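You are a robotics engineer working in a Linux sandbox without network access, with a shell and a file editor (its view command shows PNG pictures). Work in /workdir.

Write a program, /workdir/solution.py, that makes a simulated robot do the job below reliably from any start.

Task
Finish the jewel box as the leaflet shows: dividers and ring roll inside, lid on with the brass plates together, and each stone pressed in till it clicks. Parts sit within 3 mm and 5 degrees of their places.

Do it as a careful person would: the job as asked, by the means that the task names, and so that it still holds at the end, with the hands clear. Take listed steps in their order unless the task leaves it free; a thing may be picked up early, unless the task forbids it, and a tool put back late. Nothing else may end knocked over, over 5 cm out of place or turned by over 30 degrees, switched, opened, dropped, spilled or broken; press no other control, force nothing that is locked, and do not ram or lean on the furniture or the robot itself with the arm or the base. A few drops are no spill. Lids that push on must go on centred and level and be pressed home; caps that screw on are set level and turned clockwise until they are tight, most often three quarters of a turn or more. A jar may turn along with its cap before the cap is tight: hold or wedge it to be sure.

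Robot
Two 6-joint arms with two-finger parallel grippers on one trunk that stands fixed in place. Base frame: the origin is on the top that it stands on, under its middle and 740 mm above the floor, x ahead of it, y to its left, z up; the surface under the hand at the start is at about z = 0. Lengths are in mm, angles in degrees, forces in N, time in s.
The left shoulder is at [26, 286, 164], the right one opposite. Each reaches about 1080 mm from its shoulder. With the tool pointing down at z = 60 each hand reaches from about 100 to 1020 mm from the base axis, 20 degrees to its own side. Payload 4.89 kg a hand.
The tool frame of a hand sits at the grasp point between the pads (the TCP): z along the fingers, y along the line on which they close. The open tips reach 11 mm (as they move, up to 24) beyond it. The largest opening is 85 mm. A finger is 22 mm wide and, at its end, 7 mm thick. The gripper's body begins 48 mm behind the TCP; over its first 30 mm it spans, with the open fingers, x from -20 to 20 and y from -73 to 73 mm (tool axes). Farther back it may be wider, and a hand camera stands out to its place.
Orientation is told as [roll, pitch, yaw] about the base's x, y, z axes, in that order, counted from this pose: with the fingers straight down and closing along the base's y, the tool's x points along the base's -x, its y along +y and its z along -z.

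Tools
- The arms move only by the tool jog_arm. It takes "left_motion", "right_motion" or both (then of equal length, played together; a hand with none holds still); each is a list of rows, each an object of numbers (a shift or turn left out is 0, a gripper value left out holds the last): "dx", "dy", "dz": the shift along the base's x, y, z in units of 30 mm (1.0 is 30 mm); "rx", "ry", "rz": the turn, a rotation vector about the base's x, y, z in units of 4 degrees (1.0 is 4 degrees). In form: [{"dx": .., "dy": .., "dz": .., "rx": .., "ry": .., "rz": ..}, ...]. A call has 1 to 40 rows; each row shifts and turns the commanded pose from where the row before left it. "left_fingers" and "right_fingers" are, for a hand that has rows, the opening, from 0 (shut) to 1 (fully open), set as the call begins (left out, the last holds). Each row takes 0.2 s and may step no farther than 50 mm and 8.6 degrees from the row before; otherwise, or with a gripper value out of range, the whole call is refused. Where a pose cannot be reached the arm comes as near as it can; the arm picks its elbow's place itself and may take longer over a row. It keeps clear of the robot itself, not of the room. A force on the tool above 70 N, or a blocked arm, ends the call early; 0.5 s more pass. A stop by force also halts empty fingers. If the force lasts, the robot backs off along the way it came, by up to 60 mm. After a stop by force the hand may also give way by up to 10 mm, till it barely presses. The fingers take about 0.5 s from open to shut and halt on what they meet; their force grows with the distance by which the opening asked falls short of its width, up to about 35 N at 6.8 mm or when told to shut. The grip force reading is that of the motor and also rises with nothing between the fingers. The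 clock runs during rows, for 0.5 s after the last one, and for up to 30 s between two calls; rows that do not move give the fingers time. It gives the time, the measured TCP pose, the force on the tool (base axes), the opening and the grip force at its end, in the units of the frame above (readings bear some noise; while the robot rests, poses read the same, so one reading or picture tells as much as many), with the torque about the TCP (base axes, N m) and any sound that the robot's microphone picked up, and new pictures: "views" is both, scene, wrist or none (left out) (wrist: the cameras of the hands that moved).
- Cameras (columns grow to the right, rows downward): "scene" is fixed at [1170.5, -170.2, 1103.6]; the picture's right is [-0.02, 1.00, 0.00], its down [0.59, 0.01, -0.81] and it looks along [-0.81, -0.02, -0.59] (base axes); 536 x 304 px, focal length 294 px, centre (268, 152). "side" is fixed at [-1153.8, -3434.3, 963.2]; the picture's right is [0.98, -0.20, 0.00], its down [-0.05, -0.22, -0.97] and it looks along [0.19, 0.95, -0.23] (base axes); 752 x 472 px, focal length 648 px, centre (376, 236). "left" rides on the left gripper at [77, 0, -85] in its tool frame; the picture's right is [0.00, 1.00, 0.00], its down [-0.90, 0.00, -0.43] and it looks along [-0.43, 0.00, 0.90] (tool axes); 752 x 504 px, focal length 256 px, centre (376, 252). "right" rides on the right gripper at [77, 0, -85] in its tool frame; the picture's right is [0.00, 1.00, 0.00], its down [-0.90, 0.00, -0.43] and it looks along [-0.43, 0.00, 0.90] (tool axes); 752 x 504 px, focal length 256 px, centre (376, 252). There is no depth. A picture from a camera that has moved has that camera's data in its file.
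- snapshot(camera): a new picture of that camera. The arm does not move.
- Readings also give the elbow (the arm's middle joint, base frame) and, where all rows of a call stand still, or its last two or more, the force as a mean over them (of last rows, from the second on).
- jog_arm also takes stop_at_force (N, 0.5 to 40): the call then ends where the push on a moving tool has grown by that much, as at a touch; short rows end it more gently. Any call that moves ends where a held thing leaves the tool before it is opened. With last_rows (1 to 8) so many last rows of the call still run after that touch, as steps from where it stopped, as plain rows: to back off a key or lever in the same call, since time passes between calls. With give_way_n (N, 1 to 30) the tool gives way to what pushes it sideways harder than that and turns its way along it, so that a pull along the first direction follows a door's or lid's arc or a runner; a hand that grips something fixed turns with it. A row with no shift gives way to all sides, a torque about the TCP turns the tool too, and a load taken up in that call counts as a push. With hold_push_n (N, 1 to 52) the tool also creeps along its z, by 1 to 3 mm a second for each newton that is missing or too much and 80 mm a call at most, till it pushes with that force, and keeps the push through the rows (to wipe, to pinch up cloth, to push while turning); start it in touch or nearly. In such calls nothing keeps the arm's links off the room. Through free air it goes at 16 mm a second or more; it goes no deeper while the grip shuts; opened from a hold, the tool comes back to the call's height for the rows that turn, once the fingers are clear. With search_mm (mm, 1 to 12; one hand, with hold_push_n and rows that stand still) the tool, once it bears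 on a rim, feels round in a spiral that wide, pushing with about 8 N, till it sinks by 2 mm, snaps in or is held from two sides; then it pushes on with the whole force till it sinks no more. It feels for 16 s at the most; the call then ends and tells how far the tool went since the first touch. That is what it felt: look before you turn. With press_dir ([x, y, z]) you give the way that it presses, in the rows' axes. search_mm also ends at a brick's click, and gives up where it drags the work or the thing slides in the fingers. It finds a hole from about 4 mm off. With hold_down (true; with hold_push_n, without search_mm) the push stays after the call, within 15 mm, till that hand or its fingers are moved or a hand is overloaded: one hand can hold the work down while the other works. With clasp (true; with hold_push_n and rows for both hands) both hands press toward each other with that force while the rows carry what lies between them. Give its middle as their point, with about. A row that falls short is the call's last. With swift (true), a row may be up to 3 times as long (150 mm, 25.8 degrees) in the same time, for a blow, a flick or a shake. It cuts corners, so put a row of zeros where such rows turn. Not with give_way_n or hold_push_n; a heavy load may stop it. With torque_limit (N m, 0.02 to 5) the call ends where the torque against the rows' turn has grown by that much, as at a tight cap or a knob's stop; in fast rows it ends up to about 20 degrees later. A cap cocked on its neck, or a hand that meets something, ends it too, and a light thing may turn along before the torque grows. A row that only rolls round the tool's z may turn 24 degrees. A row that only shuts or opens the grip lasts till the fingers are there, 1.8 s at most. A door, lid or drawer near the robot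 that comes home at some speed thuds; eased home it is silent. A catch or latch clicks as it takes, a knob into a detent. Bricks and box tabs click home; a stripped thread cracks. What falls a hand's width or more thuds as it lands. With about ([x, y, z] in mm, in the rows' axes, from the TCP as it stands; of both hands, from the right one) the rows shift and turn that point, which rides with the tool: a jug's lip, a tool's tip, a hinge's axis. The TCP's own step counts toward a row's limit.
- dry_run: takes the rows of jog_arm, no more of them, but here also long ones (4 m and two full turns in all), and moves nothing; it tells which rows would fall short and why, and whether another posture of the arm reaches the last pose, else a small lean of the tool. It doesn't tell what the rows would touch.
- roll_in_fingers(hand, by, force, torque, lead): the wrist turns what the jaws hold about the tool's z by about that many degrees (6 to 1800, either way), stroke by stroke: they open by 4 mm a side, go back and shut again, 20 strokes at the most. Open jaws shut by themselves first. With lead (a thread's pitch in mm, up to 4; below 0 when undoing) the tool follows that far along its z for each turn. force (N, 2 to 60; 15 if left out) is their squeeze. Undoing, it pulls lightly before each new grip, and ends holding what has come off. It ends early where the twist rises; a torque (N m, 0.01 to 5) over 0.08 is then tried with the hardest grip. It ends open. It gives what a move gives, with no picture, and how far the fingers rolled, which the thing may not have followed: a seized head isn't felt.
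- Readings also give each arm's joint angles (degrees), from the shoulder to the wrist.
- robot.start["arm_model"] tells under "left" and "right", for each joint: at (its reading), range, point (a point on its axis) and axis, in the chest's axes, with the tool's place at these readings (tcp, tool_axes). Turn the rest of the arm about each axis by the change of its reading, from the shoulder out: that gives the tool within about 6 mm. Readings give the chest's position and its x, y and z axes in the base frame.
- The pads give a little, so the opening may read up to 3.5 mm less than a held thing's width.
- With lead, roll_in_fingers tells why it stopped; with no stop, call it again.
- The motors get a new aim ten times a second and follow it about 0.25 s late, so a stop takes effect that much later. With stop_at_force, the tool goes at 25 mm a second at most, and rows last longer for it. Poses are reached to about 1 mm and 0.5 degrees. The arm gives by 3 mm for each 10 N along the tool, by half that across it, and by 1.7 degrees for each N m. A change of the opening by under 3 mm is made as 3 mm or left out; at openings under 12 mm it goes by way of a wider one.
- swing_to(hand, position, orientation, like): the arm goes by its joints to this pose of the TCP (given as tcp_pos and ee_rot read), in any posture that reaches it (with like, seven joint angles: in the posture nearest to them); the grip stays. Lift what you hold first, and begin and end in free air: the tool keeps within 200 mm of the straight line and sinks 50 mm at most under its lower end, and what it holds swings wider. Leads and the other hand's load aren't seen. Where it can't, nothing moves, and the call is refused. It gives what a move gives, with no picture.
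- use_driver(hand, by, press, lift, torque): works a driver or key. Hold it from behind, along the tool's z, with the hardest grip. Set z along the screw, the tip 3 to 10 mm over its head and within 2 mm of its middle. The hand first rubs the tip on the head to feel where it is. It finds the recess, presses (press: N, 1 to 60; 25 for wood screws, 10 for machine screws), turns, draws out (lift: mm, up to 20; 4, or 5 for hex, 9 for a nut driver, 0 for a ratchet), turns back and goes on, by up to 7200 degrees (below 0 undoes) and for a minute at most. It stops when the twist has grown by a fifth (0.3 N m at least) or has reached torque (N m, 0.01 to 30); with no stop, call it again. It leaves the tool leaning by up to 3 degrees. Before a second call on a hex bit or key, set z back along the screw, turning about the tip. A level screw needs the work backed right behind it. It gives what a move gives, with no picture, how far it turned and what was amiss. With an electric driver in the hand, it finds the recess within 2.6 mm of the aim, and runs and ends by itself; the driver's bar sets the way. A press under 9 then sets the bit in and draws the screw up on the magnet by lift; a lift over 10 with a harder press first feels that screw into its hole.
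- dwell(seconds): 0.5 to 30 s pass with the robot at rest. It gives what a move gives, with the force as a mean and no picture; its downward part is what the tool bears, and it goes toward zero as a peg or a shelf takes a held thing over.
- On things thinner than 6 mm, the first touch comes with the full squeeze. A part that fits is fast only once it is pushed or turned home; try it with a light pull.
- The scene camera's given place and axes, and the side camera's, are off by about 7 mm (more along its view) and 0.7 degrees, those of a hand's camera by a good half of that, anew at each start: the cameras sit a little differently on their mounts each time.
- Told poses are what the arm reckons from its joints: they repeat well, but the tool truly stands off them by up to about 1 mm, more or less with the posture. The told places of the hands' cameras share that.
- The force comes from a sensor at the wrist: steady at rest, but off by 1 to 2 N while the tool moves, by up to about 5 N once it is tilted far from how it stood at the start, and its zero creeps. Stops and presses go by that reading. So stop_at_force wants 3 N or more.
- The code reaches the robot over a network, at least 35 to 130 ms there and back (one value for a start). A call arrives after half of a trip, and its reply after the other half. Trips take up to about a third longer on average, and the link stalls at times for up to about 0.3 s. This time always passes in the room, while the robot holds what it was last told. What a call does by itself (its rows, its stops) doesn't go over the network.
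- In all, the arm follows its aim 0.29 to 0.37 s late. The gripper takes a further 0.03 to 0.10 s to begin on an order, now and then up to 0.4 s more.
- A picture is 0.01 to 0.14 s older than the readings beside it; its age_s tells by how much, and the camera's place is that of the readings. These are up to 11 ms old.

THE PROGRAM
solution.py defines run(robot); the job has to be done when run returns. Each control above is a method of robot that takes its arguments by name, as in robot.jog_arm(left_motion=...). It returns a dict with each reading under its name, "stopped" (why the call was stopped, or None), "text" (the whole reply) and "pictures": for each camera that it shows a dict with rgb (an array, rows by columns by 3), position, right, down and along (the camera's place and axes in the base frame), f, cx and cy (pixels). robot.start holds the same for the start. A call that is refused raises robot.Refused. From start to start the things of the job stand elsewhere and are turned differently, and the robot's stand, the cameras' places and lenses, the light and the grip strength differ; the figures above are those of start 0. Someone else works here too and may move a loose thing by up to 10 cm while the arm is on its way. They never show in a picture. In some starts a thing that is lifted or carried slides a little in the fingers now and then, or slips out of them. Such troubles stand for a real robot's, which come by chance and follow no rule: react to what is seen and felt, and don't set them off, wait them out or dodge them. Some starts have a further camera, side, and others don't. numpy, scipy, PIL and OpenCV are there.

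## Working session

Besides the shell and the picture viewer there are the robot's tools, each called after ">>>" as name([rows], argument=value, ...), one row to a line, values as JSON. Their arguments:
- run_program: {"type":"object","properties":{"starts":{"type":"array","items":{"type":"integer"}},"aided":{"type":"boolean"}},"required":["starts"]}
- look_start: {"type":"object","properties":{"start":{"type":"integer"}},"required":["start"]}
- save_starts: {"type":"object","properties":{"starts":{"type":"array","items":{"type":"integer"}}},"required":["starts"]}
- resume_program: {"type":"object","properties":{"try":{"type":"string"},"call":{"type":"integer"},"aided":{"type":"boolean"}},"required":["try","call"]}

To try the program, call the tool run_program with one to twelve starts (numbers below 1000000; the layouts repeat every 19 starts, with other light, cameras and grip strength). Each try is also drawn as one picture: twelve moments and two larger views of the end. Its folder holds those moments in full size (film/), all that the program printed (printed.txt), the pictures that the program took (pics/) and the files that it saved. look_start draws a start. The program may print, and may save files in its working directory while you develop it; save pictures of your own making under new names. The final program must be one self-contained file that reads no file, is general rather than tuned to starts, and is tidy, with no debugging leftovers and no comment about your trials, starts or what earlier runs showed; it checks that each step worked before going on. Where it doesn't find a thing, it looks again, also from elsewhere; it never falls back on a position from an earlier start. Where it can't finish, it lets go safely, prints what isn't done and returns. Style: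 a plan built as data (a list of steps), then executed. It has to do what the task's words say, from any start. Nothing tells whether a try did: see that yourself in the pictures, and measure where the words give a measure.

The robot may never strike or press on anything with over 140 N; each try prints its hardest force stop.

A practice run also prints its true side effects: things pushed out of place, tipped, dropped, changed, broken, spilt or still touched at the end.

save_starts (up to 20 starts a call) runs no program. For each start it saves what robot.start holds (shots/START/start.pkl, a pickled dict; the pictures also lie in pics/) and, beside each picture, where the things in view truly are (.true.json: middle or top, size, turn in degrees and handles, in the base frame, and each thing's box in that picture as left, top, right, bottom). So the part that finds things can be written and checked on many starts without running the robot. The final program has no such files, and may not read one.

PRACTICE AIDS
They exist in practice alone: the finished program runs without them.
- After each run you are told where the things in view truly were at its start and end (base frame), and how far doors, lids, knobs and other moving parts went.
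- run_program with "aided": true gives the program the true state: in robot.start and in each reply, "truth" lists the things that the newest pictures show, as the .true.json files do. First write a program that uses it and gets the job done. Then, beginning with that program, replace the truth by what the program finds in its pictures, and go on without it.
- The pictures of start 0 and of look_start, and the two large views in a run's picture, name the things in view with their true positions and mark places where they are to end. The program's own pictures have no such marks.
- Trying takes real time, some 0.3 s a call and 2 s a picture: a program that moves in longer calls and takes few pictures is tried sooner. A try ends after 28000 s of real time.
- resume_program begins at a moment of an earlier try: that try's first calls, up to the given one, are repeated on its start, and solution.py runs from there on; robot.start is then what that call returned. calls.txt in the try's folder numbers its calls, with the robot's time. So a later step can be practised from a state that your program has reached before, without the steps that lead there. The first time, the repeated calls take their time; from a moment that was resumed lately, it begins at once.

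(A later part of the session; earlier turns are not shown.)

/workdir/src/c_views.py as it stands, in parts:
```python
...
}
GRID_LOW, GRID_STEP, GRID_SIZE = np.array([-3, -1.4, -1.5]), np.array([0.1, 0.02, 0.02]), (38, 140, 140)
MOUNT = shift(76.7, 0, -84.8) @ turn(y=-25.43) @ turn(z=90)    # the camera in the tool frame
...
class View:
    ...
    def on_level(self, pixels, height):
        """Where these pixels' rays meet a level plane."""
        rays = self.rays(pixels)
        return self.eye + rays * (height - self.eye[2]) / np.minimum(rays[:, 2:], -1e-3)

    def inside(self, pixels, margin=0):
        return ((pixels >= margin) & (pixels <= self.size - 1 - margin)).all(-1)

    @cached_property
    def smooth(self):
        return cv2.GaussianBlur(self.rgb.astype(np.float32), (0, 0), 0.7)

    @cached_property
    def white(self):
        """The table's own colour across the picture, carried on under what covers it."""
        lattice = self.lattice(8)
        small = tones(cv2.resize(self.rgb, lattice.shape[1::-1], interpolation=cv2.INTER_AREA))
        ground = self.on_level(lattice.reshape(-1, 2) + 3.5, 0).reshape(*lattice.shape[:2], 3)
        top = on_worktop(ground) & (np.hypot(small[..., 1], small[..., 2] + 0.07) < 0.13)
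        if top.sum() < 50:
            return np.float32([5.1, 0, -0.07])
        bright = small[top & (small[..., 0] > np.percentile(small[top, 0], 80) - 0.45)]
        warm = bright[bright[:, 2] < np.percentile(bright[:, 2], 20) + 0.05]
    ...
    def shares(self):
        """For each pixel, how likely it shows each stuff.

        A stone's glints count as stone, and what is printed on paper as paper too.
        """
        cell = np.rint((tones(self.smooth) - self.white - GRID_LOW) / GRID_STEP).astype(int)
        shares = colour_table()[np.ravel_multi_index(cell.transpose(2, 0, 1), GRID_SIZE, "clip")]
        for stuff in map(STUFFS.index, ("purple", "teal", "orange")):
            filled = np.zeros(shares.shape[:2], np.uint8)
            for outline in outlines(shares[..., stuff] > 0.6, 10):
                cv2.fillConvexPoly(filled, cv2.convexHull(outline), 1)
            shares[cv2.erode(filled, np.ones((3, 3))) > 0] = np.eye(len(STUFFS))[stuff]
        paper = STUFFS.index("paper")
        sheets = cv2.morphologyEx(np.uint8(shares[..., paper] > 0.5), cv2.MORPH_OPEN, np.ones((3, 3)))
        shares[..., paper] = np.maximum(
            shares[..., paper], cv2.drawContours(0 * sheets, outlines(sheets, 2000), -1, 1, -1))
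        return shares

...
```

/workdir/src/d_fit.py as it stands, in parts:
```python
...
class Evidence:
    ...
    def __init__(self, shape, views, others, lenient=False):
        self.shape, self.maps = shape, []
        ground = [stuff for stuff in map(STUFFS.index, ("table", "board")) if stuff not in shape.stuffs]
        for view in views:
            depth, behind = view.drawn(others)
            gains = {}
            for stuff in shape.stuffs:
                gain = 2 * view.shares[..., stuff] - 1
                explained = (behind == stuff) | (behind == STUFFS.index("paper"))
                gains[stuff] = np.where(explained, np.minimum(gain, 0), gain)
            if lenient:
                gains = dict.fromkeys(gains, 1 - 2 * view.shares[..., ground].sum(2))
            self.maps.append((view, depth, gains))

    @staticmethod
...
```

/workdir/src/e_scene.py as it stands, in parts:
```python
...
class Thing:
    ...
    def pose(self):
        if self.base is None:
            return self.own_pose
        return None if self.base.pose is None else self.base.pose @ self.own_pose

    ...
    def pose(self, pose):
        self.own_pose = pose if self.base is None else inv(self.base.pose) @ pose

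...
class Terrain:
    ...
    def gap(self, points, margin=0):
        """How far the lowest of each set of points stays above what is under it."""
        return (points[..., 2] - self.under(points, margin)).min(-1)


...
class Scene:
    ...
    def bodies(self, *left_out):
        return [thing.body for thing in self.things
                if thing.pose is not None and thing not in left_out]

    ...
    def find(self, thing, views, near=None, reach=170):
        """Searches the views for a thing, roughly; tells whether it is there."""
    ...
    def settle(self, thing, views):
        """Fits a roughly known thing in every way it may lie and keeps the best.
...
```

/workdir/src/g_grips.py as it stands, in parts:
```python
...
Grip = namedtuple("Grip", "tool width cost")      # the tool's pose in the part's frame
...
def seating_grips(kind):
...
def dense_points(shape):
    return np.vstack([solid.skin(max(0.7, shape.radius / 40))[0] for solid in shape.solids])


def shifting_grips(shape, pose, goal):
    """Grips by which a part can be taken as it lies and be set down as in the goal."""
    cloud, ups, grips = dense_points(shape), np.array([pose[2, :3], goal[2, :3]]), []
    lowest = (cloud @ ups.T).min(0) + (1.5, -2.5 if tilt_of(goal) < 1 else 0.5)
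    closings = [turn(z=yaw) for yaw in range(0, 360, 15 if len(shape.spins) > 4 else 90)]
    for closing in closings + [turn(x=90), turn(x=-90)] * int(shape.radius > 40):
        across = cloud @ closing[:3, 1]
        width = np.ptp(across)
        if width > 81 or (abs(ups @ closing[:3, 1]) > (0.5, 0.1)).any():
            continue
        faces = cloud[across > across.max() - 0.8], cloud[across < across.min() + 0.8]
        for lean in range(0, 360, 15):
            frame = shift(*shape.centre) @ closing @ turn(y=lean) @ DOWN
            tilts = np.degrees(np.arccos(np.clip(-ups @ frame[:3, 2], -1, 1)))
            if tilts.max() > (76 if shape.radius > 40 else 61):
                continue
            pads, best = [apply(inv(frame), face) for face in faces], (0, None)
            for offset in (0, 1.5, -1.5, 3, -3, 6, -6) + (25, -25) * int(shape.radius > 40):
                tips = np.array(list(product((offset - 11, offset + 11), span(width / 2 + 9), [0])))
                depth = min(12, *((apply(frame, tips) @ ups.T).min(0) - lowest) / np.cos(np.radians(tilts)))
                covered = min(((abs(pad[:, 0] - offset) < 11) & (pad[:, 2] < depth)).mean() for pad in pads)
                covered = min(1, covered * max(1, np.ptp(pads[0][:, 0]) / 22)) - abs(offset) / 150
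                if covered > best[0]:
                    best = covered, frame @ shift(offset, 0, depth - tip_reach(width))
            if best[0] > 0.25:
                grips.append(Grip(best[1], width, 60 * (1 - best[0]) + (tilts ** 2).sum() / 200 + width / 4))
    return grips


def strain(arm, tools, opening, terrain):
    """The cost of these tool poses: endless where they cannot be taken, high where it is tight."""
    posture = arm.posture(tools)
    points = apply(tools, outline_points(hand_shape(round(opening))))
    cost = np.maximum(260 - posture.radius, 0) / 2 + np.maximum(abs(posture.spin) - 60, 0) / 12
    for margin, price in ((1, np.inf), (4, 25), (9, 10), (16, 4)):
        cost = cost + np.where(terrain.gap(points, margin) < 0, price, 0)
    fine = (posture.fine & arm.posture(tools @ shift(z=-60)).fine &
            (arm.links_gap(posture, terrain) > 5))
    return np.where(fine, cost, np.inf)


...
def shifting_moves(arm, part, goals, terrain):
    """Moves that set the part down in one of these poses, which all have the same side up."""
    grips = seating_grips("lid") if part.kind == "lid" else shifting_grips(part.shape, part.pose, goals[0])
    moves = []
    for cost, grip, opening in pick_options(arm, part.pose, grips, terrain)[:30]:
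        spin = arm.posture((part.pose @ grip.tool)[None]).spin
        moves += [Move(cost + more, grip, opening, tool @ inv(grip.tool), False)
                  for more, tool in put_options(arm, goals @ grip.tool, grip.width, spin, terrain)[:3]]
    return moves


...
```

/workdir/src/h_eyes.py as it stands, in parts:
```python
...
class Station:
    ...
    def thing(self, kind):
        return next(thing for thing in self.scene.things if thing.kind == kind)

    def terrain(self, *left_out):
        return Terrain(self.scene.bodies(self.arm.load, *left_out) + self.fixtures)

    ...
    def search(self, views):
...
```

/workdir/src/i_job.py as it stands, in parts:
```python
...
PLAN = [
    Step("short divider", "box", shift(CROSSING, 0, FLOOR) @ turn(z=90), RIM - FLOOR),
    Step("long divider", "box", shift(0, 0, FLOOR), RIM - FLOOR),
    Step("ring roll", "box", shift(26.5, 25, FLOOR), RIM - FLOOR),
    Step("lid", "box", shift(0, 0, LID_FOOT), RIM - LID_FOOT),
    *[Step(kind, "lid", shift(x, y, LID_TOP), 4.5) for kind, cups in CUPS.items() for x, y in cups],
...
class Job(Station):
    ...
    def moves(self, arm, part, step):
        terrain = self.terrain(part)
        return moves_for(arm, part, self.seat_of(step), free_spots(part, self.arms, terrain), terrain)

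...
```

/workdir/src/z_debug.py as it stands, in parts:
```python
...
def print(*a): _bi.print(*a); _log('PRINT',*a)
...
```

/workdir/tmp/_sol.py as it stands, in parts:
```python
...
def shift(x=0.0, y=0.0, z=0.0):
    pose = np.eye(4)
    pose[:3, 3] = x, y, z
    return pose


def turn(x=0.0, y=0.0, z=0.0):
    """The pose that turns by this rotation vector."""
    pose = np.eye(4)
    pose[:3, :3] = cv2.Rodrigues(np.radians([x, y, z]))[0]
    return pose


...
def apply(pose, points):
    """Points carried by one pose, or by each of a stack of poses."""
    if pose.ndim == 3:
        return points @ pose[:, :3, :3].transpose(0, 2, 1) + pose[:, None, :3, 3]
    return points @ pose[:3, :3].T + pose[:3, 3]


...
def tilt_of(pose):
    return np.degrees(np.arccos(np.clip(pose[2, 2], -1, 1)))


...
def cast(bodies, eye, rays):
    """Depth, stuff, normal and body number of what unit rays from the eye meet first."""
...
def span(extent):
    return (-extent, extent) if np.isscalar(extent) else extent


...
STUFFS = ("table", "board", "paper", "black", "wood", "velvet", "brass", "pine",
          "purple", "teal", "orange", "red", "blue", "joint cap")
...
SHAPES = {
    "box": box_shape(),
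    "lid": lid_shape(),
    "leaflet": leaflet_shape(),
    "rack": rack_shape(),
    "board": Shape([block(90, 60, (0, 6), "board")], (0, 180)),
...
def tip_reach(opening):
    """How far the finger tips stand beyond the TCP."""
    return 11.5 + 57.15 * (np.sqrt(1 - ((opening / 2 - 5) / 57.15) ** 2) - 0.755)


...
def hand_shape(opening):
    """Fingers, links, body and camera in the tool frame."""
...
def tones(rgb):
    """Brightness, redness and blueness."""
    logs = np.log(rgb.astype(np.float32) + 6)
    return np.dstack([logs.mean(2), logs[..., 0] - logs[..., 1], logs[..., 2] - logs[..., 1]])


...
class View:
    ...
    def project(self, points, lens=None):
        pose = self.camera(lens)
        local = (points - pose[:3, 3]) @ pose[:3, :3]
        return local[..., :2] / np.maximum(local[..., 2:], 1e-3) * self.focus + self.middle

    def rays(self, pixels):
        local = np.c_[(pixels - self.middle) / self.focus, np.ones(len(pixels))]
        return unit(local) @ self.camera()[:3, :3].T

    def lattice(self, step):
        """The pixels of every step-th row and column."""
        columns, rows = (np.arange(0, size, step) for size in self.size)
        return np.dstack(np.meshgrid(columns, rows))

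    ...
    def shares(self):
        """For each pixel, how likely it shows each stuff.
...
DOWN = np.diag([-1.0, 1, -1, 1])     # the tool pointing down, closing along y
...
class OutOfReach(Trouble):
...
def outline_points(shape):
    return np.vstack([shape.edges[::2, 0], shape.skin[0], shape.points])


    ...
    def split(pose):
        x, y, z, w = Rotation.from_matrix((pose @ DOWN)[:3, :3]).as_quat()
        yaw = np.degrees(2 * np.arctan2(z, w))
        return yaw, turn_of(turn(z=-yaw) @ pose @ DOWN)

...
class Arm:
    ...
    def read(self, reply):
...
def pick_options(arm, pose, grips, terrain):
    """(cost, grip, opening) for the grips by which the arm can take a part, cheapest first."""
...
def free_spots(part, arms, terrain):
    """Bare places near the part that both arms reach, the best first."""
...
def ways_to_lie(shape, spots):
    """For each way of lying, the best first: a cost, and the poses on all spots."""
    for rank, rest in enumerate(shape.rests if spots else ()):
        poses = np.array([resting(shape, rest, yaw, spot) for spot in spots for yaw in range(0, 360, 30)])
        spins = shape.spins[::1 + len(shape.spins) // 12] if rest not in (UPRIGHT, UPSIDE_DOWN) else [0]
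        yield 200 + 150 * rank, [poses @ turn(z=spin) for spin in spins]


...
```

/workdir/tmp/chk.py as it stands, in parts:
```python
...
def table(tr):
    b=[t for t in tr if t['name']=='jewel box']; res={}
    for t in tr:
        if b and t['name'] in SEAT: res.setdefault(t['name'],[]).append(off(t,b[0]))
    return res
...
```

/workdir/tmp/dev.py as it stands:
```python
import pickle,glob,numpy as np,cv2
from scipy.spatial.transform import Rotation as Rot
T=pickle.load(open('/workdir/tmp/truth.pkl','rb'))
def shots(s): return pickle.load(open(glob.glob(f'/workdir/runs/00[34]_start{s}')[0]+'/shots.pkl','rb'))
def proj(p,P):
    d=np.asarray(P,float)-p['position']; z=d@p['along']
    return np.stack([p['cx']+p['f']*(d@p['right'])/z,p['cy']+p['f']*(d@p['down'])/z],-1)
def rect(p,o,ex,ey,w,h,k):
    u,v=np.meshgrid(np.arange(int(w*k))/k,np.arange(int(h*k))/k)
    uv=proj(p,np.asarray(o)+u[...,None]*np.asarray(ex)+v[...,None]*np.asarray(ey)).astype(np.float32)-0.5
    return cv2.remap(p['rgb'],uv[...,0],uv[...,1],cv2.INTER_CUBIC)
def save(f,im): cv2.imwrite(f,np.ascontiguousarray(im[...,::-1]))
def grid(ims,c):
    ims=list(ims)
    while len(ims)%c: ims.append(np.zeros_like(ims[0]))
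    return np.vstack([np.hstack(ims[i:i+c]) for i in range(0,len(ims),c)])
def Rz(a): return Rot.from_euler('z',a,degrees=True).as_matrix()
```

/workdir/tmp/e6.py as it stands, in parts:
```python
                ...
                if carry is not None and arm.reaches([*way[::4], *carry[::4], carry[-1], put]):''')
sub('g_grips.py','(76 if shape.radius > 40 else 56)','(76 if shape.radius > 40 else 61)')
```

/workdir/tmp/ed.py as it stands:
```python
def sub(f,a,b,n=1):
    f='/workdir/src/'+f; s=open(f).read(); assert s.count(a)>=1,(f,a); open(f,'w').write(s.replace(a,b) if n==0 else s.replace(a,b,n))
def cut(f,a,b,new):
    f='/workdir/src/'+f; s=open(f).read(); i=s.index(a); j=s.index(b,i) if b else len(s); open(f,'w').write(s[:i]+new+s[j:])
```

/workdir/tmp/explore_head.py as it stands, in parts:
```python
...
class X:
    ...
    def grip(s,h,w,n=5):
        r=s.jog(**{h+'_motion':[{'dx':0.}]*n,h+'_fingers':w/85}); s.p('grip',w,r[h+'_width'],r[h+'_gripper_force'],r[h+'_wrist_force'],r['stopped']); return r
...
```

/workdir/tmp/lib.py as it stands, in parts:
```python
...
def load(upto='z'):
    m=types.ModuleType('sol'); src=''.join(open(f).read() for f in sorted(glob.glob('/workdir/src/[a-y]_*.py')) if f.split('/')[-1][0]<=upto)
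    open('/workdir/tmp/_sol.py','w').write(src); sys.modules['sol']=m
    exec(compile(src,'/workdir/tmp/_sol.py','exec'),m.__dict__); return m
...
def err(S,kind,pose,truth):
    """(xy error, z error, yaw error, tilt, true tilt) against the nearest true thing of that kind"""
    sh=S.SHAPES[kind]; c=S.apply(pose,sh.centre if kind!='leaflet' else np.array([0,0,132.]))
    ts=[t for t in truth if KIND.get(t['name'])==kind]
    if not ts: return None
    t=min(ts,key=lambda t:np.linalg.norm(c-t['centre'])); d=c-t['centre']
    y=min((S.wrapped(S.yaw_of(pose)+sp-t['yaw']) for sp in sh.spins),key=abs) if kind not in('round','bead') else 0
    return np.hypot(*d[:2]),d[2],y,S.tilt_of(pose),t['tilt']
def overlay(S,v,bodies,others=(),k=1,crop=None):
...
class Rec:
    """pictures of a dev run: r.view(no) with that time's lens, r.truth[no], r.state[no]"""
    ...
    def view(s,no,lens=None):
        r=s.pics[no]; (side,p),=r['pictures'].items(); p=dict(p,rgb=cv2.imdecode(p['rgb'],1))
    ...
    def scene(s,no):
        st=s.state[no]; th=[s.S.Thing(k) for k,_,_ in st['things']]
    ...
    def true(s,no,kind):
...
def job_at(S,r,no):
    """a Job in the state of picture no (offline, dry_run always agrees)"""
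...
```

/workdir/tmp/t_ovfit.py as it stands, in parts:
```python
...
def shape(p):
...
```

```bash
cd /workdir/tmp
for s in 0 6; do echo == $s; grep -A12 "SABOTAGE ring" ../runs/022_start$s/log.txt | grep -v dry | cut -c1-160; done; echo == 3; grep -A8 "SABOTAGE long" ../runs/022_start3/log.txt | grep -v dry | cut -c1-160
```

```text
== 0
[271 p50 t427] SABOTAGE ring roll [14.  1. 65.] [  0.  -0. -10.]
[272 p50 t429] PRINT ring roll: dropped on purpose
[275 p51 t431] find ring roll v1 False None
[278 p52 t433] find ring roll v2 False None
[281 p53 t439] find ring roll v3 False None
[297 p58 t459] settle ring roll v1 [  0.11 151.26] [354.8, 61.5, 20.1] y20.1 T0.0 ERR [-4.2, -0.5, -12.9] y0.1 trueT21
[297 p58 t459] PRINT ring roll: the ring roll is not where it was
[300 p59 t462] find ring roll v1 True [376.1, 70.1, 73.4] y-83.3 T90.0 ERR [17.1, 8.1, 40.4] y76.7 trueT21
[303 p60 t464] settle ring roll v1 [  0.13 860.66] [374.1, 67.7, 38.7] y19.3 T15.0 ERR [15.1, 5.7, 5.7] y-0.7 trueT21
[303 p60 t464] PRINT ring roll: the ring roll is not where it was
[306 p61 t466] find ring roll v1 True [387.0, 72.2, 73.4] y-91.0 T90.0 ERR [28.0, 10.2, 40.4] y69.0 trueT21
[309 p62 t468] settle ring roll v1 [ 0.2  24.68] [386.7, 75.0, 72.2] y164.3 T91.4 ERR [27.7, 13.0, 39.2] y-35.7 trueT21
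[309 p62 t468] PRINT ring roll: the ring roll is not where it was
== 6
[286 p51 t471] SABOTAGE ring roll [-9.  6. 55.] [-0. -0.  7.]
[287 p51 t473] PRINT ring roll: dropped on purpose
[290 p52 t475] find ring roll v1 False None
[293 p53 t477] find ring roll v2 False None
[296 p54 t483] find ring roll v3 False None
[309 p58 t499] find ring roll v4 False None
[322 p62 t513] find ring roll v4 False None
[322 p62 t513] PRINT ring roll: the ring roll or the box is not to be seen
[338 p67 t530] settle ring roll v1 [   0.   4311.44] [431.0, 42.9, 67.5] y21.1 T85.7 ERR [-6.0, 15.9, 30.5] y-79.9 trueT32
[338 p67 t530] PRINT ring roll: the ring roll is not where it was
[341 p68 t533] find ring roll v1 False None
[344 p69 t535] find ring roll v2 False None
[347 p70 t540] find ring roll v3 False None
== 3
[163 p29 t281] SABOTAGE long divider [-12.  13.  64.] [0. 0. 3.]
[164 p29 t282] PRINT long divider: dropped on purpose
[167 p30 t284] find long divider v1 True [185.2, 173.3, 11.2] y-87.7 T90.0 ERR [1.2, -1.7, -30.8] y179.3 trueT39
[170 p31 t289] settle long divider v1 [  0.85 251.79] [184.8, 175.3, 42.7] y93.3 T38.8 ERR [0.8, 0.3, 0.7] y0.3 trueT39
[173 p32 t292] settle long divider v2 [  0.85 434.06] [184.8, 175.2, 42.5] y93.3 T38.9 ERR [0.8, 0.2, 0.5] y0.3 trueT39
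[175 p32 t298] PRINT long divider: the long divider is out of reach
[191 p36 t330] calibrate right [-3.09  2.26 -0.17  0.58 -0.06  0.19] [196.3, 175.7, 21.1] y93.5 T0.0 ERR [1.3, 0.7, 0.1] y0.5 trueT0
[194 p37 t335] settle long divider v1 [  0.81 128.96] [185.3, 175.3, 42.2] y93.3 T38.1 ERR [1.3, 0.3, 0.2] y0.3 trueT39
[197 p38 t338] settle long divider v2 [  0.81 336.68] [185.3, 175.4, 42.2] y93.3 T38.2 ERR [1.3, 0.4, 0.2] y0.3 trueT39
```

```bash
cd /workdir/tmp; cat > t_x.py <<'EOF'
from lib import *
S=load(); rows=[]
for run,nos in (((22,0),(51,52,53,58)),((22,6),(52,53,54,67)),((22,3),(30,31,32,38))):
    r=Rec(S,run); ims=[]
    for no in nos:
        v=r.view(no); box=r.true(no,'box')[0]; u=np.clip(v.project(box[:3,3]+[0,0,30]),130,v.size-130).astype(int)
        ims.append(cv2.resize(v.rgb[u[1]-130:u[1]+130,u[0]-130:u[0]+130],(360,360),interpolation=cv2.INTER_CUBIC))
    rows.append(np.hstack(ims))
save('a.png',np.vstack(rows))
EOF
OMP_NUM_THREADS=1 python t_x.py
```

```text
(no output)
```

View /workdir/tmp/a.png

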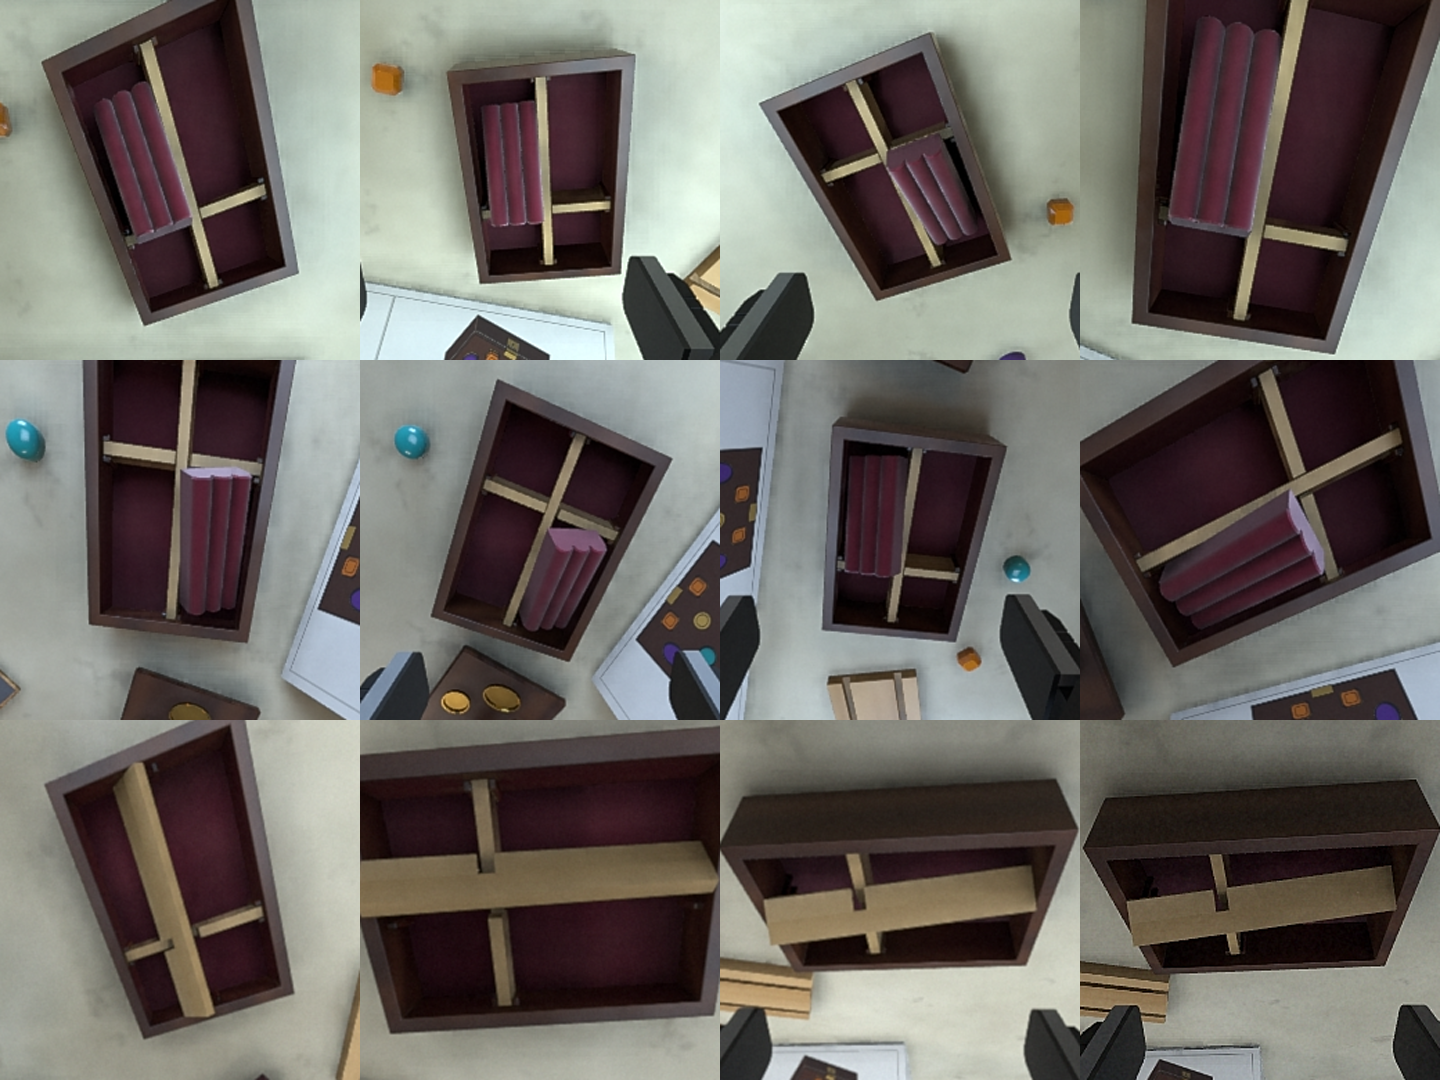

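```bash
cd /workdir/tmp; cat > t_vel.py <<'EOF'
from lib import *
import re
S=load(); ims=[]
for d in sorted(glob.glob('/workdir/runs/01[5-7]_start*')+glob.glob('/workdir/runs/020_start*')):
    m=re.search(r'p(\d+) t\d+\] sits ring roll True',open(d+'/log.txt').read())
    if not m: continue
    no=int(m.group(1)); r=Rec(S,d.split('/')[-1]) if 0 else Rec(S,(int(d.split('/')[-1][:3]),int(d.split('start')[1])))
    v=r.view(no); sc=r.scene(no); bodies=sc.bodies(); k=[i for i,(sh,p) in enumerate(bodies) if sh is S.SHAPES['ring roll']][0]
    px=v.lattice(2).reshape(-1,2); dep,st,nm,num=S.cast(bodies,v.eye,v.rays(px))
    t=(S.tones(v.smooth)-v.white)[px[:,1],px[:,0]]; vel=v.shares[px[:,1],px[:,0],S.STUFFS.index('velvet')]
    roll=num==k; floor=(st==S.STUFFS.index('velvet'))&~roll
    print(d[-12:],'roll',np.percentile(t[roll,0],[10,50,90]).round(2),np.median(t[roll,1:],0).round(2),vel[roll].mean().round(2),'floor',np.percentile(t[floor,0],[10,50,90]).round(2),np.median(t[floor,1:],0).round(2),vel[floor].mean().round(2))
    u=np.clip(v.project(S.apply(bodies[0][1],bodies[0][0].centre)),130,v.size-130).astype(int); ims.append(cv2.resize(v.rgb[u[1]-130:u[1]+130,u[0]-130:u[0]+130],(200,200)))
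ims=ims[:24]; save('a.png',np.vstack([np.hstack(ims[i:i+8]) for i in range(0,24,8)]))
EOF
OMP_NUM_THREADS=1 python t_vel.py
```

```text
s/015_start1 roll [-1.57 -1.06 -0.76] [0.69 0.32] 0.96 floor [-2.32 -1.64 -1.39] [0.64 0.25] 0.77
/015_start12 roll [-1.36 -1.01 -0.84] [0.63 0.35] 0.92 floor [-1.84 -1.51 -1.31] [0.63 0.34] 0.85
/015_start13 roll [-1.22 -0.99 -0.85] [0.68 0.31] 0.97 floor [-1.94 -1.53 -1.28] [0.63 0.27] 0.86
s/015_start4 roll [-1.24 -1.   -0.87] [0.67 0.31] 0.96 floor [-2.23 -1.62 -1.25] [0.67 0.27] 0.8
s/015_start8 roll [-1.28 -1.09 -0.93] [0.67 0.28] 0.95 floor [-2.03 -1.46 -1.23] [0.64 0.27] 0.85
s/015_start9 roll [-1.61 -0.98 -0.85] [0.65 0.31] 0.95 floor [-1.95 -1.58 -1.4 ] [0.63 0.25] 0.82
/016_start10 roll [-1.34 -1.22 -1.11] [0.71 0.29] 0.96 floor [-1.82 -1.53 -1.4 ] [0.68 0.31] 0.91
/016_start11 roll [-1.33 -1.18 -1.01] [0.73 0.27] 0.92 floor [-2.14 -1.77 -1.5 ] [0.69 0.33] 0.82
s/016_start2 roll [-1.4  -1.2  -1.08] [0.68 0.29] 0.94 floor [-1.94 -1.55 -1.36] [0.66 0.29] 0.9
s/016_start3 roll [-1.16 -0.99 -0.89] [0.68 0.3 ] 0.97 floor [-1.95 -1.56 -1.25] [0.63 0.27] 0.86
s/016_start5 roll [-1.45 -1.27 -1.06] [0.73 0.29] 0.93 floor [-1.98 -1.67 -1.39] [0.68 0.32] 0.87
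s/016_start6 roll [-1.16 -0.91 -0.79] [0.66 0.31] 0.97 floor [-2.41 -1.6  -1.27] [0.66 0.28] 0.73
s/016_start7 roll [-1.42 -1.26 -1.13] [0.73 0.26] 0.95 floor [-1.82 -1.56 -1.38] [0.63 0.3 ] 0.9
s/017_start0 roll [-1.74 -1.02 -0.77] [0.67 0.32] 0.94 floor [-2.33 -1.67 -1.38] [0.65 0.25] 0.75
/017_start13 roll [-1.23 -0.98 -0.85] [0.68 0.3 ] 0.97 floor [-1.96 -1.53 -1.28] [0.63 0.28] 0.85
/017_start14 roll [-1.2  -0.98 -0.86] [0.7 0.3] 0.96 floor [-2.01 -1.58 -1.23] [0.63 0.28] 0.84
/017_start15 roll [-1.41 -1.17 -1.03] [0.67 0.31] 0.95 floor [-1.83 -1.55 -1.32] [0.61 0.28] 0.86
/017_start16 roll [-1.26 -1.11 -0.99] [0.67 0.32] 0.95 floor [-2.06 -1.63 -1.29] [0.67 0.3 ] 0.85
/017_start17 roll [-1.41 -1.05 -0.89] [0.66 0.3 ] 0.95 floor [-1.95 -1.51 -1.31] [0.65 0.29] 0.89
/017_start18 roll [-1.18 -1.05 -0.95] [0.68 0.28] 0.97 floor [-2.02 -1.65 -1.37] [0.64 0.31] 0.88
020_start100 roll [-1.54 -1.34 -1.14] [0.7  0.29] 0.93 floor [-1.86 -1.56 -1.33] [0.65 0.29] 0.9
020_start101 roll [-1.22 -0.94 -0.82] [0.67 0.31] 0.94 floor [-2.09 -1.7  -1.33] [0.65 0.29] 0.82
020_start102 roll [-1.6  -1.32 -1.13] [0.7  0.28] 0.95 floor [-1.92 -1.57 -1.43] [0.66 0.28] 0.9
020_start103 roll [-1.19 -0.98 -0.89] [0.67 0.28] 0.95 floor [-1.8  -1.5  -1.32] [0.62 0.29] 0.89
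020_start104 roll [-1.49 -1.   -0.8 ] [0.65 0.32] 0.93 floor [-2.02 -1.59 -1.33] [0.63 0.26] 0.82
020_start105 roll [-1.26 -1.1  -0.99] [0.71 0.28] 0.95 floor [-1.99 -1.64 -1.42] [0.67 0.33] 0.86
020_start109 roll [-1.1  -0.84 -0.7 ] [0.69 0.29] 0.93 floor [-2.31 -1.76 -1.08] [0.65 0.25] 0.72
```

View /workdir/tmp/a.png

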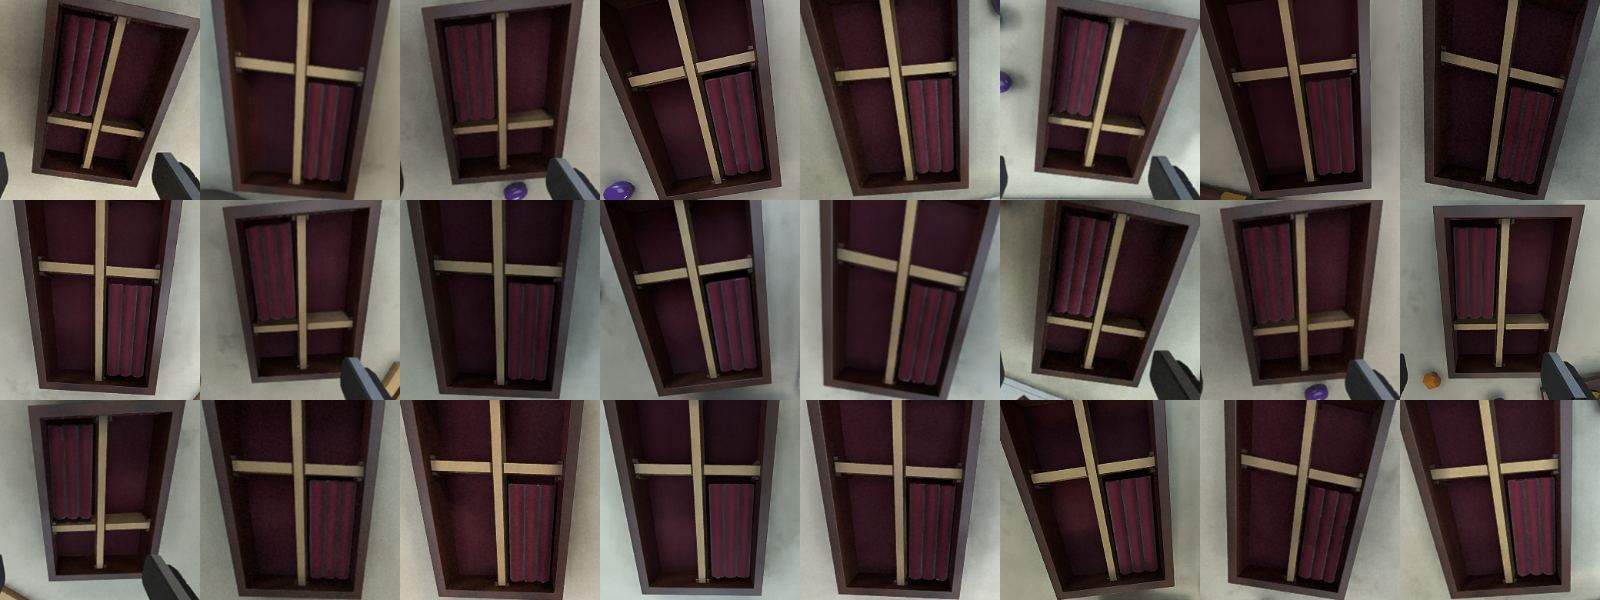

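```bash
cd /workdir/tmp; cat > e9.py <<'EOF'
from ed import *
sub('c_views.py','''    @cached_property
    def shares(self):''','''    @cached_property
    def colours(self):
        """Brightness, redness and blueness relative to the table."""
        return tones(self.smooth) - self.white

    @cached_property
    def shares(self):''')
sub('c_views.py','np.rint((tones(self.smooth) - self.white - GRID_LOW)','np.rint((self.colours - GRID_LOW)')
sub('d_fit.py','''                explained = (behind == stuff) | (behind == STUFFS.index("paper"))
                gains[stuff] = np.where(explained, np.minimum(gain, 0), gain)
''','''                explained = (behind == stuff) | (behind == STUFFS.index("paper"))
                gains[stuff] = np.where(explained, np.minimum(gain, 0), gain)
                if STUFFS[stuff] == "velvet":       # the box's lining lies in the shade, the roll less so
                    lighter = np.clip((view.colours[..., 0] - SHADE) / 0.15, -1, 1)
                    gains[stuff] = np.where(behind == stuff, np.minimum(gain, lighter), gains[stuff])
''')
sub('c_views.py','''GRID_LOW, GRID''','''SHADE = -1.38      # the box's lining is mostly darker than this
GRID_LOW, GRID''')
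EOF
python e9.py; cat > t_x.py <<'EOF'
from lib import *
S=load(); rows=[]
for run,sets in (((22,0),((51,),(51,52),(58,),(58,60),(60,62))),((22,6),((52,),(52,53),(67,),(67,69),(67,54)))):
    r=Rec(S,run); ims=[]
    for nos in sets:
        sc=r.scene(sets[0][0]); part=[t for t in sc.things if t.kind=='ring roll'][0]; vs=[r.view(n) for n in nos]
        tr=[t for t in r.truth[nos[0]] if t['name']=='ring roll'][0]; near=np.array(tr['centre'])+[10,0,40]
        ok=sc.find(part,vs,near,190); e0=err(S,'ring roll',part.pose,r.truth[nos[0]]) if ok else None
        q=sc.settle(part,vs) if ok else None
        print(run,nos,ok,np.round(e0,1) if ok else '',np.round(q,2) if ok else '',np.round(err(S,'ring roll',part.pose,r.truth[nos[0]]),1) if ok else '')
        ims.append(cv2.resize(overlay(S,vs[-1],[part.body],sc.bodies(part),k=2,crop=90),(300,300)) if ok else np.zeros((300,300,3),np.uint8))
    rows.append(np.hstack(ims))
save('a.png',np.vstack(rows))
EOF
OMP_NUM_THREADS=1 python t_x.py
```

```text
(22, 0) (51,) True [  2.6 -12.9   0.5   0.   21. ] [  0.8  222.42] [ 6.5  8.   0.4 27.5 21. ]
(22, 0) (51, 52) True [  3.7 -12.9  -1.4   0.   21. ] [8.80000e-01 2.23637e+03] [ 0.9  0.6  0.  20.9 21. ]
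(22, 0) (58,) True [  1.8 -12.9  -2.    0.   21. ] [  0.82 239.8 ] [ 6.  10.5 -1.4 70.3 21. ]
(22, 0) (58, 60) True [  3.4 -12.9  -1.2   0.   21. ] [8.60000e-01 3.68928e+03] [ 4.9  1.1  0.2 22.4 21. ]
(22, 0) (60, 62) True [  2.8 -12.9   0.4   0.   21. ] [8.70000e-01 1.63872e+03] [  2.3  15.   -0.7 111.2  21. ]
(22, 6) (52,) True [  1.8 -16.9  -1.8   0.   32. ] [  0.86 429.01] [  4.  -16.9   0.2   0.   32. ]
(22, 6) (52, 53) True [  3.5 -16.9  -0.3   0.   32. ] [  0.81 538.5 ] [ 0.5  0.5  0.2 31.1 32. ]
(22, 6) (67,) True [  5.7 -16.9  -3.    0.   32. ] [7.30000e-01 1.71432e+03] [  1.6  -3.9   0.2 149.4  32. ]
(22, 6) (67, 69) True [  7.6 -16.9  -2.2   0.   32. ] [  0.76 359.76] [ 6.3 -1.7  0.1 30.9 32. ]
(22, 6) (67, 54) True [  4.1 -16.9   5.    0.   32. ] [7.4000e-01 9.9305e+02] [ 0.5 -0.4  0.2 30.8 32. ]
```

View /workdir/tmp/a.png

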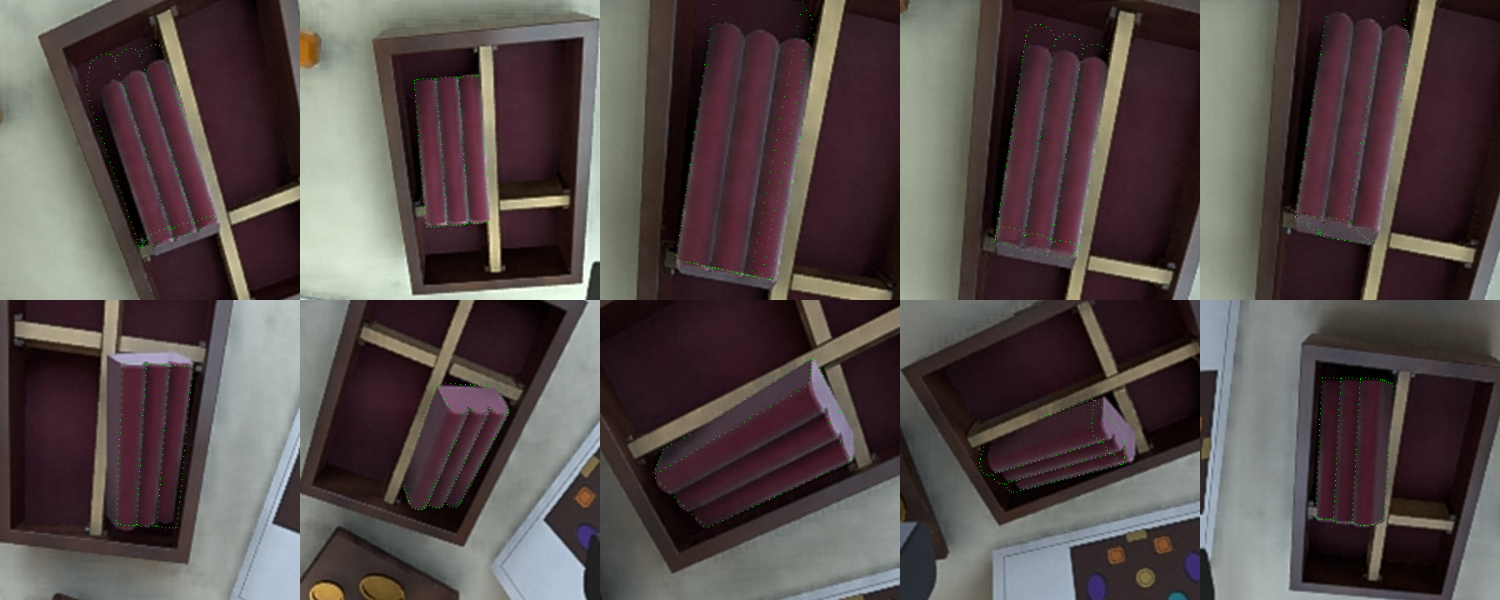

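```bash
cd /workdir/tmp; cat > e10.py <<'EOF'
from ed import *
cut('g_grips.py','def shifting_grips(','def strain(','''def shifting_grips(shape, pose, goal, terrain):
    """Grips by which a part can be taken as it lies and be set down as in the goal."""
    cloud, ups, grips = dense_points(shape), np.array([pose[2, :3], goal[2, :3]]), []
    lowest = (cloud @ ups.T).min(0) + (1.5, -2.5 if tilt_of(goal) < 1 else 0.5)
    closings = [turn(z=yaw) for yaw in range(0, 360, 15 if len(shape.spins) > 4 else 90)]
    steepest, least, offsets = 61, 0.25, (0, 1.5, -1.5, 3, -3, 6, -6)
    if shape.radius > 40:
        closings += [turn(x=90), turn(x=-90)]
        steepest, least, offsets = 76, 0.08, (0, 6, -6, 15, -15, 25, -25, 33, -33)
    for closing in closings:
        across = cloud @ closing[:3, 1]
        width = np.ptp(across)
        if width > 81 or (abs(ups @ closing[:3, 1]) > (0.75, 0.1)).any():
            continue
        faces = cloud[across > across.max() - 0.8], cloud[across < across.min() + 0.8]
        tips = np.array([(x, side * (width / 2 + y), 0) for x, y, side in product((-11, 0, 11), (4, 10), (1, -1))])
        for lean in range(0, 360, 15):
            frame = shift(*shape.centre) @ closing @ turn(y=lean) @ DOWN
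            downs = -ups @ frame[:3, 2]
            tilts = np.degrees(np.arccos(np.clip(downs, -1, 1)))
            if tilts.max() > steepest:
                continue
            pads, best = [apply(inv(frame), face) for face in faces], (least, None)
            for offset in offsets:
                heights = (apply(frame @ shift(offset), tips) @ ups.T).min(0) - lowest
                depths = min(12, *heights / downs) - np.arange(0, 24, 1.5)
                trials = apply(pose @ frame @ shift(offset), tips + np.outer(depths, [0, 0, 1])[:, None])
                depth = max(depths[terrain.gap(trials, 2) > 1], default=-np.inf)
                covered = min(((abs(pad[:, 0] - offset) < 11) & (pad[:, 2] < depth)).mean() for pad in pads)
                covered = min(1, covered * max(1, np.ptp(pads[0][:, 0]) / 22)) - abs(offset) / 200
                if covered > best[0]:
                    best = covered, frame @ shift(offset, 0, depth - tip_reach(width))
            if best[1] is not None:
                grips.append(Grip(best[1], width, 60 * (1 - best[0]) + (tilts ** 2).sum() / 200 + width / 4))
    return grips


''')
sub('g_grips.py','''    grips = seating_grips("lid") if part.kind == "lid" else shifting_grips(part.shape, part.pose, goals[0])
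''','''    grips = (seating_grips("lid") if part.kind == "lid" else
             shifting_grips(part.shape, part.pose, goals[0], terrain))
''')
EOF
python e10.py; cat > t_x.py <<'EOF'
from lib import *
S=load()
for run,nos,kind,k in (((22,0),(51,52),'ring roll',2),((22,6),(52,53),'ring roll',2),((22,3),(31,32),'long divider',1)):
    r=Rec(S,run); j=job_at(S,r,nos[0]); sc=j.scene; part=j.thing(kind); vs=[r.view(n) for n in nos]
    tr=[t for t in r.truth[nos[0]] if t['name']==kind][0]
    if part.pose is None: sc.find(part,vs,np.array(tr['centre']),100)
    print(sc.settle(part,vs),np.round(err(S,kind,part.pose,r.truth[nos[0]]),1))
    for arm in j.arms:
        t=time.time(); ms=[m for m,_ in zip(j.moves(arm,part,S.PLAN[k]),range(300))]
        print(' ',arm.side,len(ms),round(time.time()-t,1),[(round(m.cost),round(m.grip.width),m.opening,round(180-S.tilt_of(part.pose@m.grip.tool)),S.apply(m.grip.tool,np.array([0,0,S.tip_reach(m.grip.width)])).round().tolist()) for m in ms[:7:3]])
EOF
OMP_NUM_THREADS=1 python t_x.py
```

```text
(np.float64(0.8880505653882119), np.float64(1775.0912363241305)) [ 0.9  0.6  0.  21.  21. ]
  left 36 0.3 [(248, 36, 54, 7, [26.0, 0.0, 12.0]), (256, 36, 54, 10, [29.0, 0.0, 12.0]), (257, 36, 54, 21, [25.0, 0.0, 15.0])]
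  right 36 0.2 [(247, 36, 54, 7, [26.0, 0.0, 12.0]), (255, 36, 54, 10, [29.0, 0.0, 12.0]), (258, 36, 54, 21, [25.0, 0.0, 15.0])]
(np.float64(0.8042186729291306), np.float64(330.90707870429105)) [ 0.5  0.5  0.2 31.1 32. ]
  left 0 0.1 []
  right 0 0.1 []
(np.float64(0.8466120788693196), np.float64(436.7532983971487)) [ 0.8  0.5  0.3 38.9 39. ]
  left 30 0.2 [(232, 6, 24, 39, [0.0, 0.0, 1.0]), (234, 6, 24, 39, [0.0, 0.0, 1.0]), (241, 6, 24, 38, [3.0, 0.0, 1.0])]
  right 18 0.1 [(229, 6, 24, 39, [0.0, 0.0, 1.0]), (235, 6, 24, 38, [3.0, 0.0, 1.0]), (240, 6, 24, 39, [0.0, 0.0, 1.0])]
```

```bash
cd /workdir/tmp; cat > t_x.py <<'EOF'
from lib import *
S=load()
run,nos,kind,k=(22,6),(52,53),'ring roll',2
r=Rec(S,run); j=job_at(S,r,nos[0]); sc=j.scene; part=j.thing(kind); vs=[r.view(n) for n in nos]
tr=[t for t in r.truth[nos[0]] if t['name']==kind][0]
sc.find(part,vs,np.array(tr['centre']),100); sc.settle(part,vs); print((np.linalg.inv(j.thing('box').pose)@part.pose).round(2))
ter=j.terrain(part); spots=S.free_spots(part,j.arms,ter)
for det,variants in S.ways_to_lie(part.shape,spots):
    for goals in variants:
        gr=S.shifting_grips(part.shape,part.pose,goals[0],ter); po=S.pick_options(j.arm,part.pose,gr,ter)
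        print(det,len(gr),len(po))
        if det==200:
            for g in gr:
                t=part.pose@g.tool; print('   ',round(g.cost),round(g.width),round(180-S.tilt_of(t)),S.apply(g.tool,np.array([0,0,S.tip_reach(g.width)])).round(),[ter.gap(S.apply(t,S.outline_points(S.hand_shape(o))),1).round(1) for o in (44,54)])
EOF
OMP_NUM_THREADS=1 python t_x.py
```

```text
[[-0.94  0.19  0.28 18.62]
 [-0.05 -0.9   0.44 17.64]
 [ 0.33  0.4   0.86 27.15]
 [ 0.    0.    0.    1.  ]]
200 16 0
    22 36 31 [15.  0.  0.] [np.float64(-19.9), np.float64(-24.6)]
    19 36 24 [12.  0.  0.] [np.float64(-19.7), np.float64(-22.4)]
    26 36 42 [9. 0. 2.] [np.float64(-23.2), np.float64(-27.5)]
    37 80 31 [0. 0. 4.] [np.float64(-24.6), np.float64(-24.6)]
    25 80 22 [-0. -3.  3.] [np.float64(0.2), np.float64(0.2)]
    26 80 20 [-0. -5.  3.] [np.float64(0.3), np.float64(0.3)]
    34 80 28 [-0. -6.  6.] [np.float64(0.8), np.float64(-1.1)]
    48 80 40 [-0. -6.  9.] [np.float64(-4.2), np.float64(-5.7)]
    22 36 31 [15. -0.  0.] [np.float64(-19.9), np.float64(-24.6)]
    25 36 42 [ 9. -0.  2.] [np.float64(-23.2), np.float64(-27.5)]
    18 36 24 [12. -0.  0.] [np.float64(-21.9), np.float64(-22.4)]
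    37 80 31 [0. 0. 4.] [np.float64(-2.4), np.float64(-3.8)]
    48 80 40 [-0. -6.  9.] [np.float64(-3.5), np.float64(-5.7)]
    34 80 28 [-0. -6.  6.] [np.float64(-0.0), np.float64(-1.1)]
    26 80 20 [-0. -5.  3.] [np.float64(0.3), np.float64(0.3)]
    25 80 22 [-0. -3.  3.] [np.float64(0.2), np.float64(0.2)]
350 2 0
350 8 0
500 8 0
500 0 0
650 0 0
```

```bash
cd /workdir/tmp; cat > e11.py <<'EOF'
from ed import *
sub('g_grips.py','''        tips = np.array([(x, side * (width / 2 + y), 0) for x, y, side in product((-11, 0, 11), (4, 10), (1, -1))])
''','''        tips = np.array(list(product((-11, 11), span(width / 2 + 9), [0])))
        hand = outline_points(hand_shape(round(min(width + 8, 85))))
        fingers = hand[hand[:, 2] > -20] - [0, 0, tip_reach(width)]
''')
sub('g_grips.py','''                trials = apply(pose @ frame @ shift(offset), tips + np.outer(depths, [0, 0, 1])[:, None])
                depth = max(depths[terrain.gap(trials, 2) > 1], default=-np.inf)
''','''                trials = apply(pose @ frame @ shift(offset), fingers + np.outer(depths, [0, 0, 1])[:, None])
                depth = max(depths[terrain.gap(trials, 1) > 0.3], default=-np.inf)
''')
EOF
python e11.py; OMP_NUM_THREADS=1 python t_x.py; python - <<'EOF'
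import sys; sys.path.insert(0,'/workdir/tmp')
from lib import *
S=load(); h=S.outline_points(S.hand_shape(44)); print(len(h),(h[:,2]>-20).sum(), h[h[:,2]>10].round(0)[:20].tolist())
EOF
```

```text
[[-0.94  0.19  0.28 18.62]
 [-0.05 -0.9   0.44 17.64]
 [ 0.33  0.4   0.86 27.15]
 [ 0.    0.    0.    1.  ]]
200 0 0
350 0 0
350 0 0
500 0 0
500 0 0
650 0 0
1419 256 [[11.0, 22.0, 21.0], [11.0, 22.0, 13.0], [-11.0, 22.0, 21.0], [-11.0, 22.0, 13.0], [9.0, 22.0, 23.0], [2.0, 22.0, 23.0], [-6.0, 22.0, 23.0], [11.0, 29.0, 17.0], [11.0, 24.0, 23.0], [-11.0, 29.0, 21.0], [-11.0, 29.0, 13.0], [-11.0, 27.0, 23.0], [-9.0, 29.0, 23.0], [-2.0, 29.0, 23.0], [6.0, 29.0, 23.0], [-11.0, 30.0, 16.0], [-11.0, 29.0, 16.0], [6.0, 29.0, 18.0], [-2.0, 29.0, 18.0], [-9.0, 29.0, 18.0]]
```

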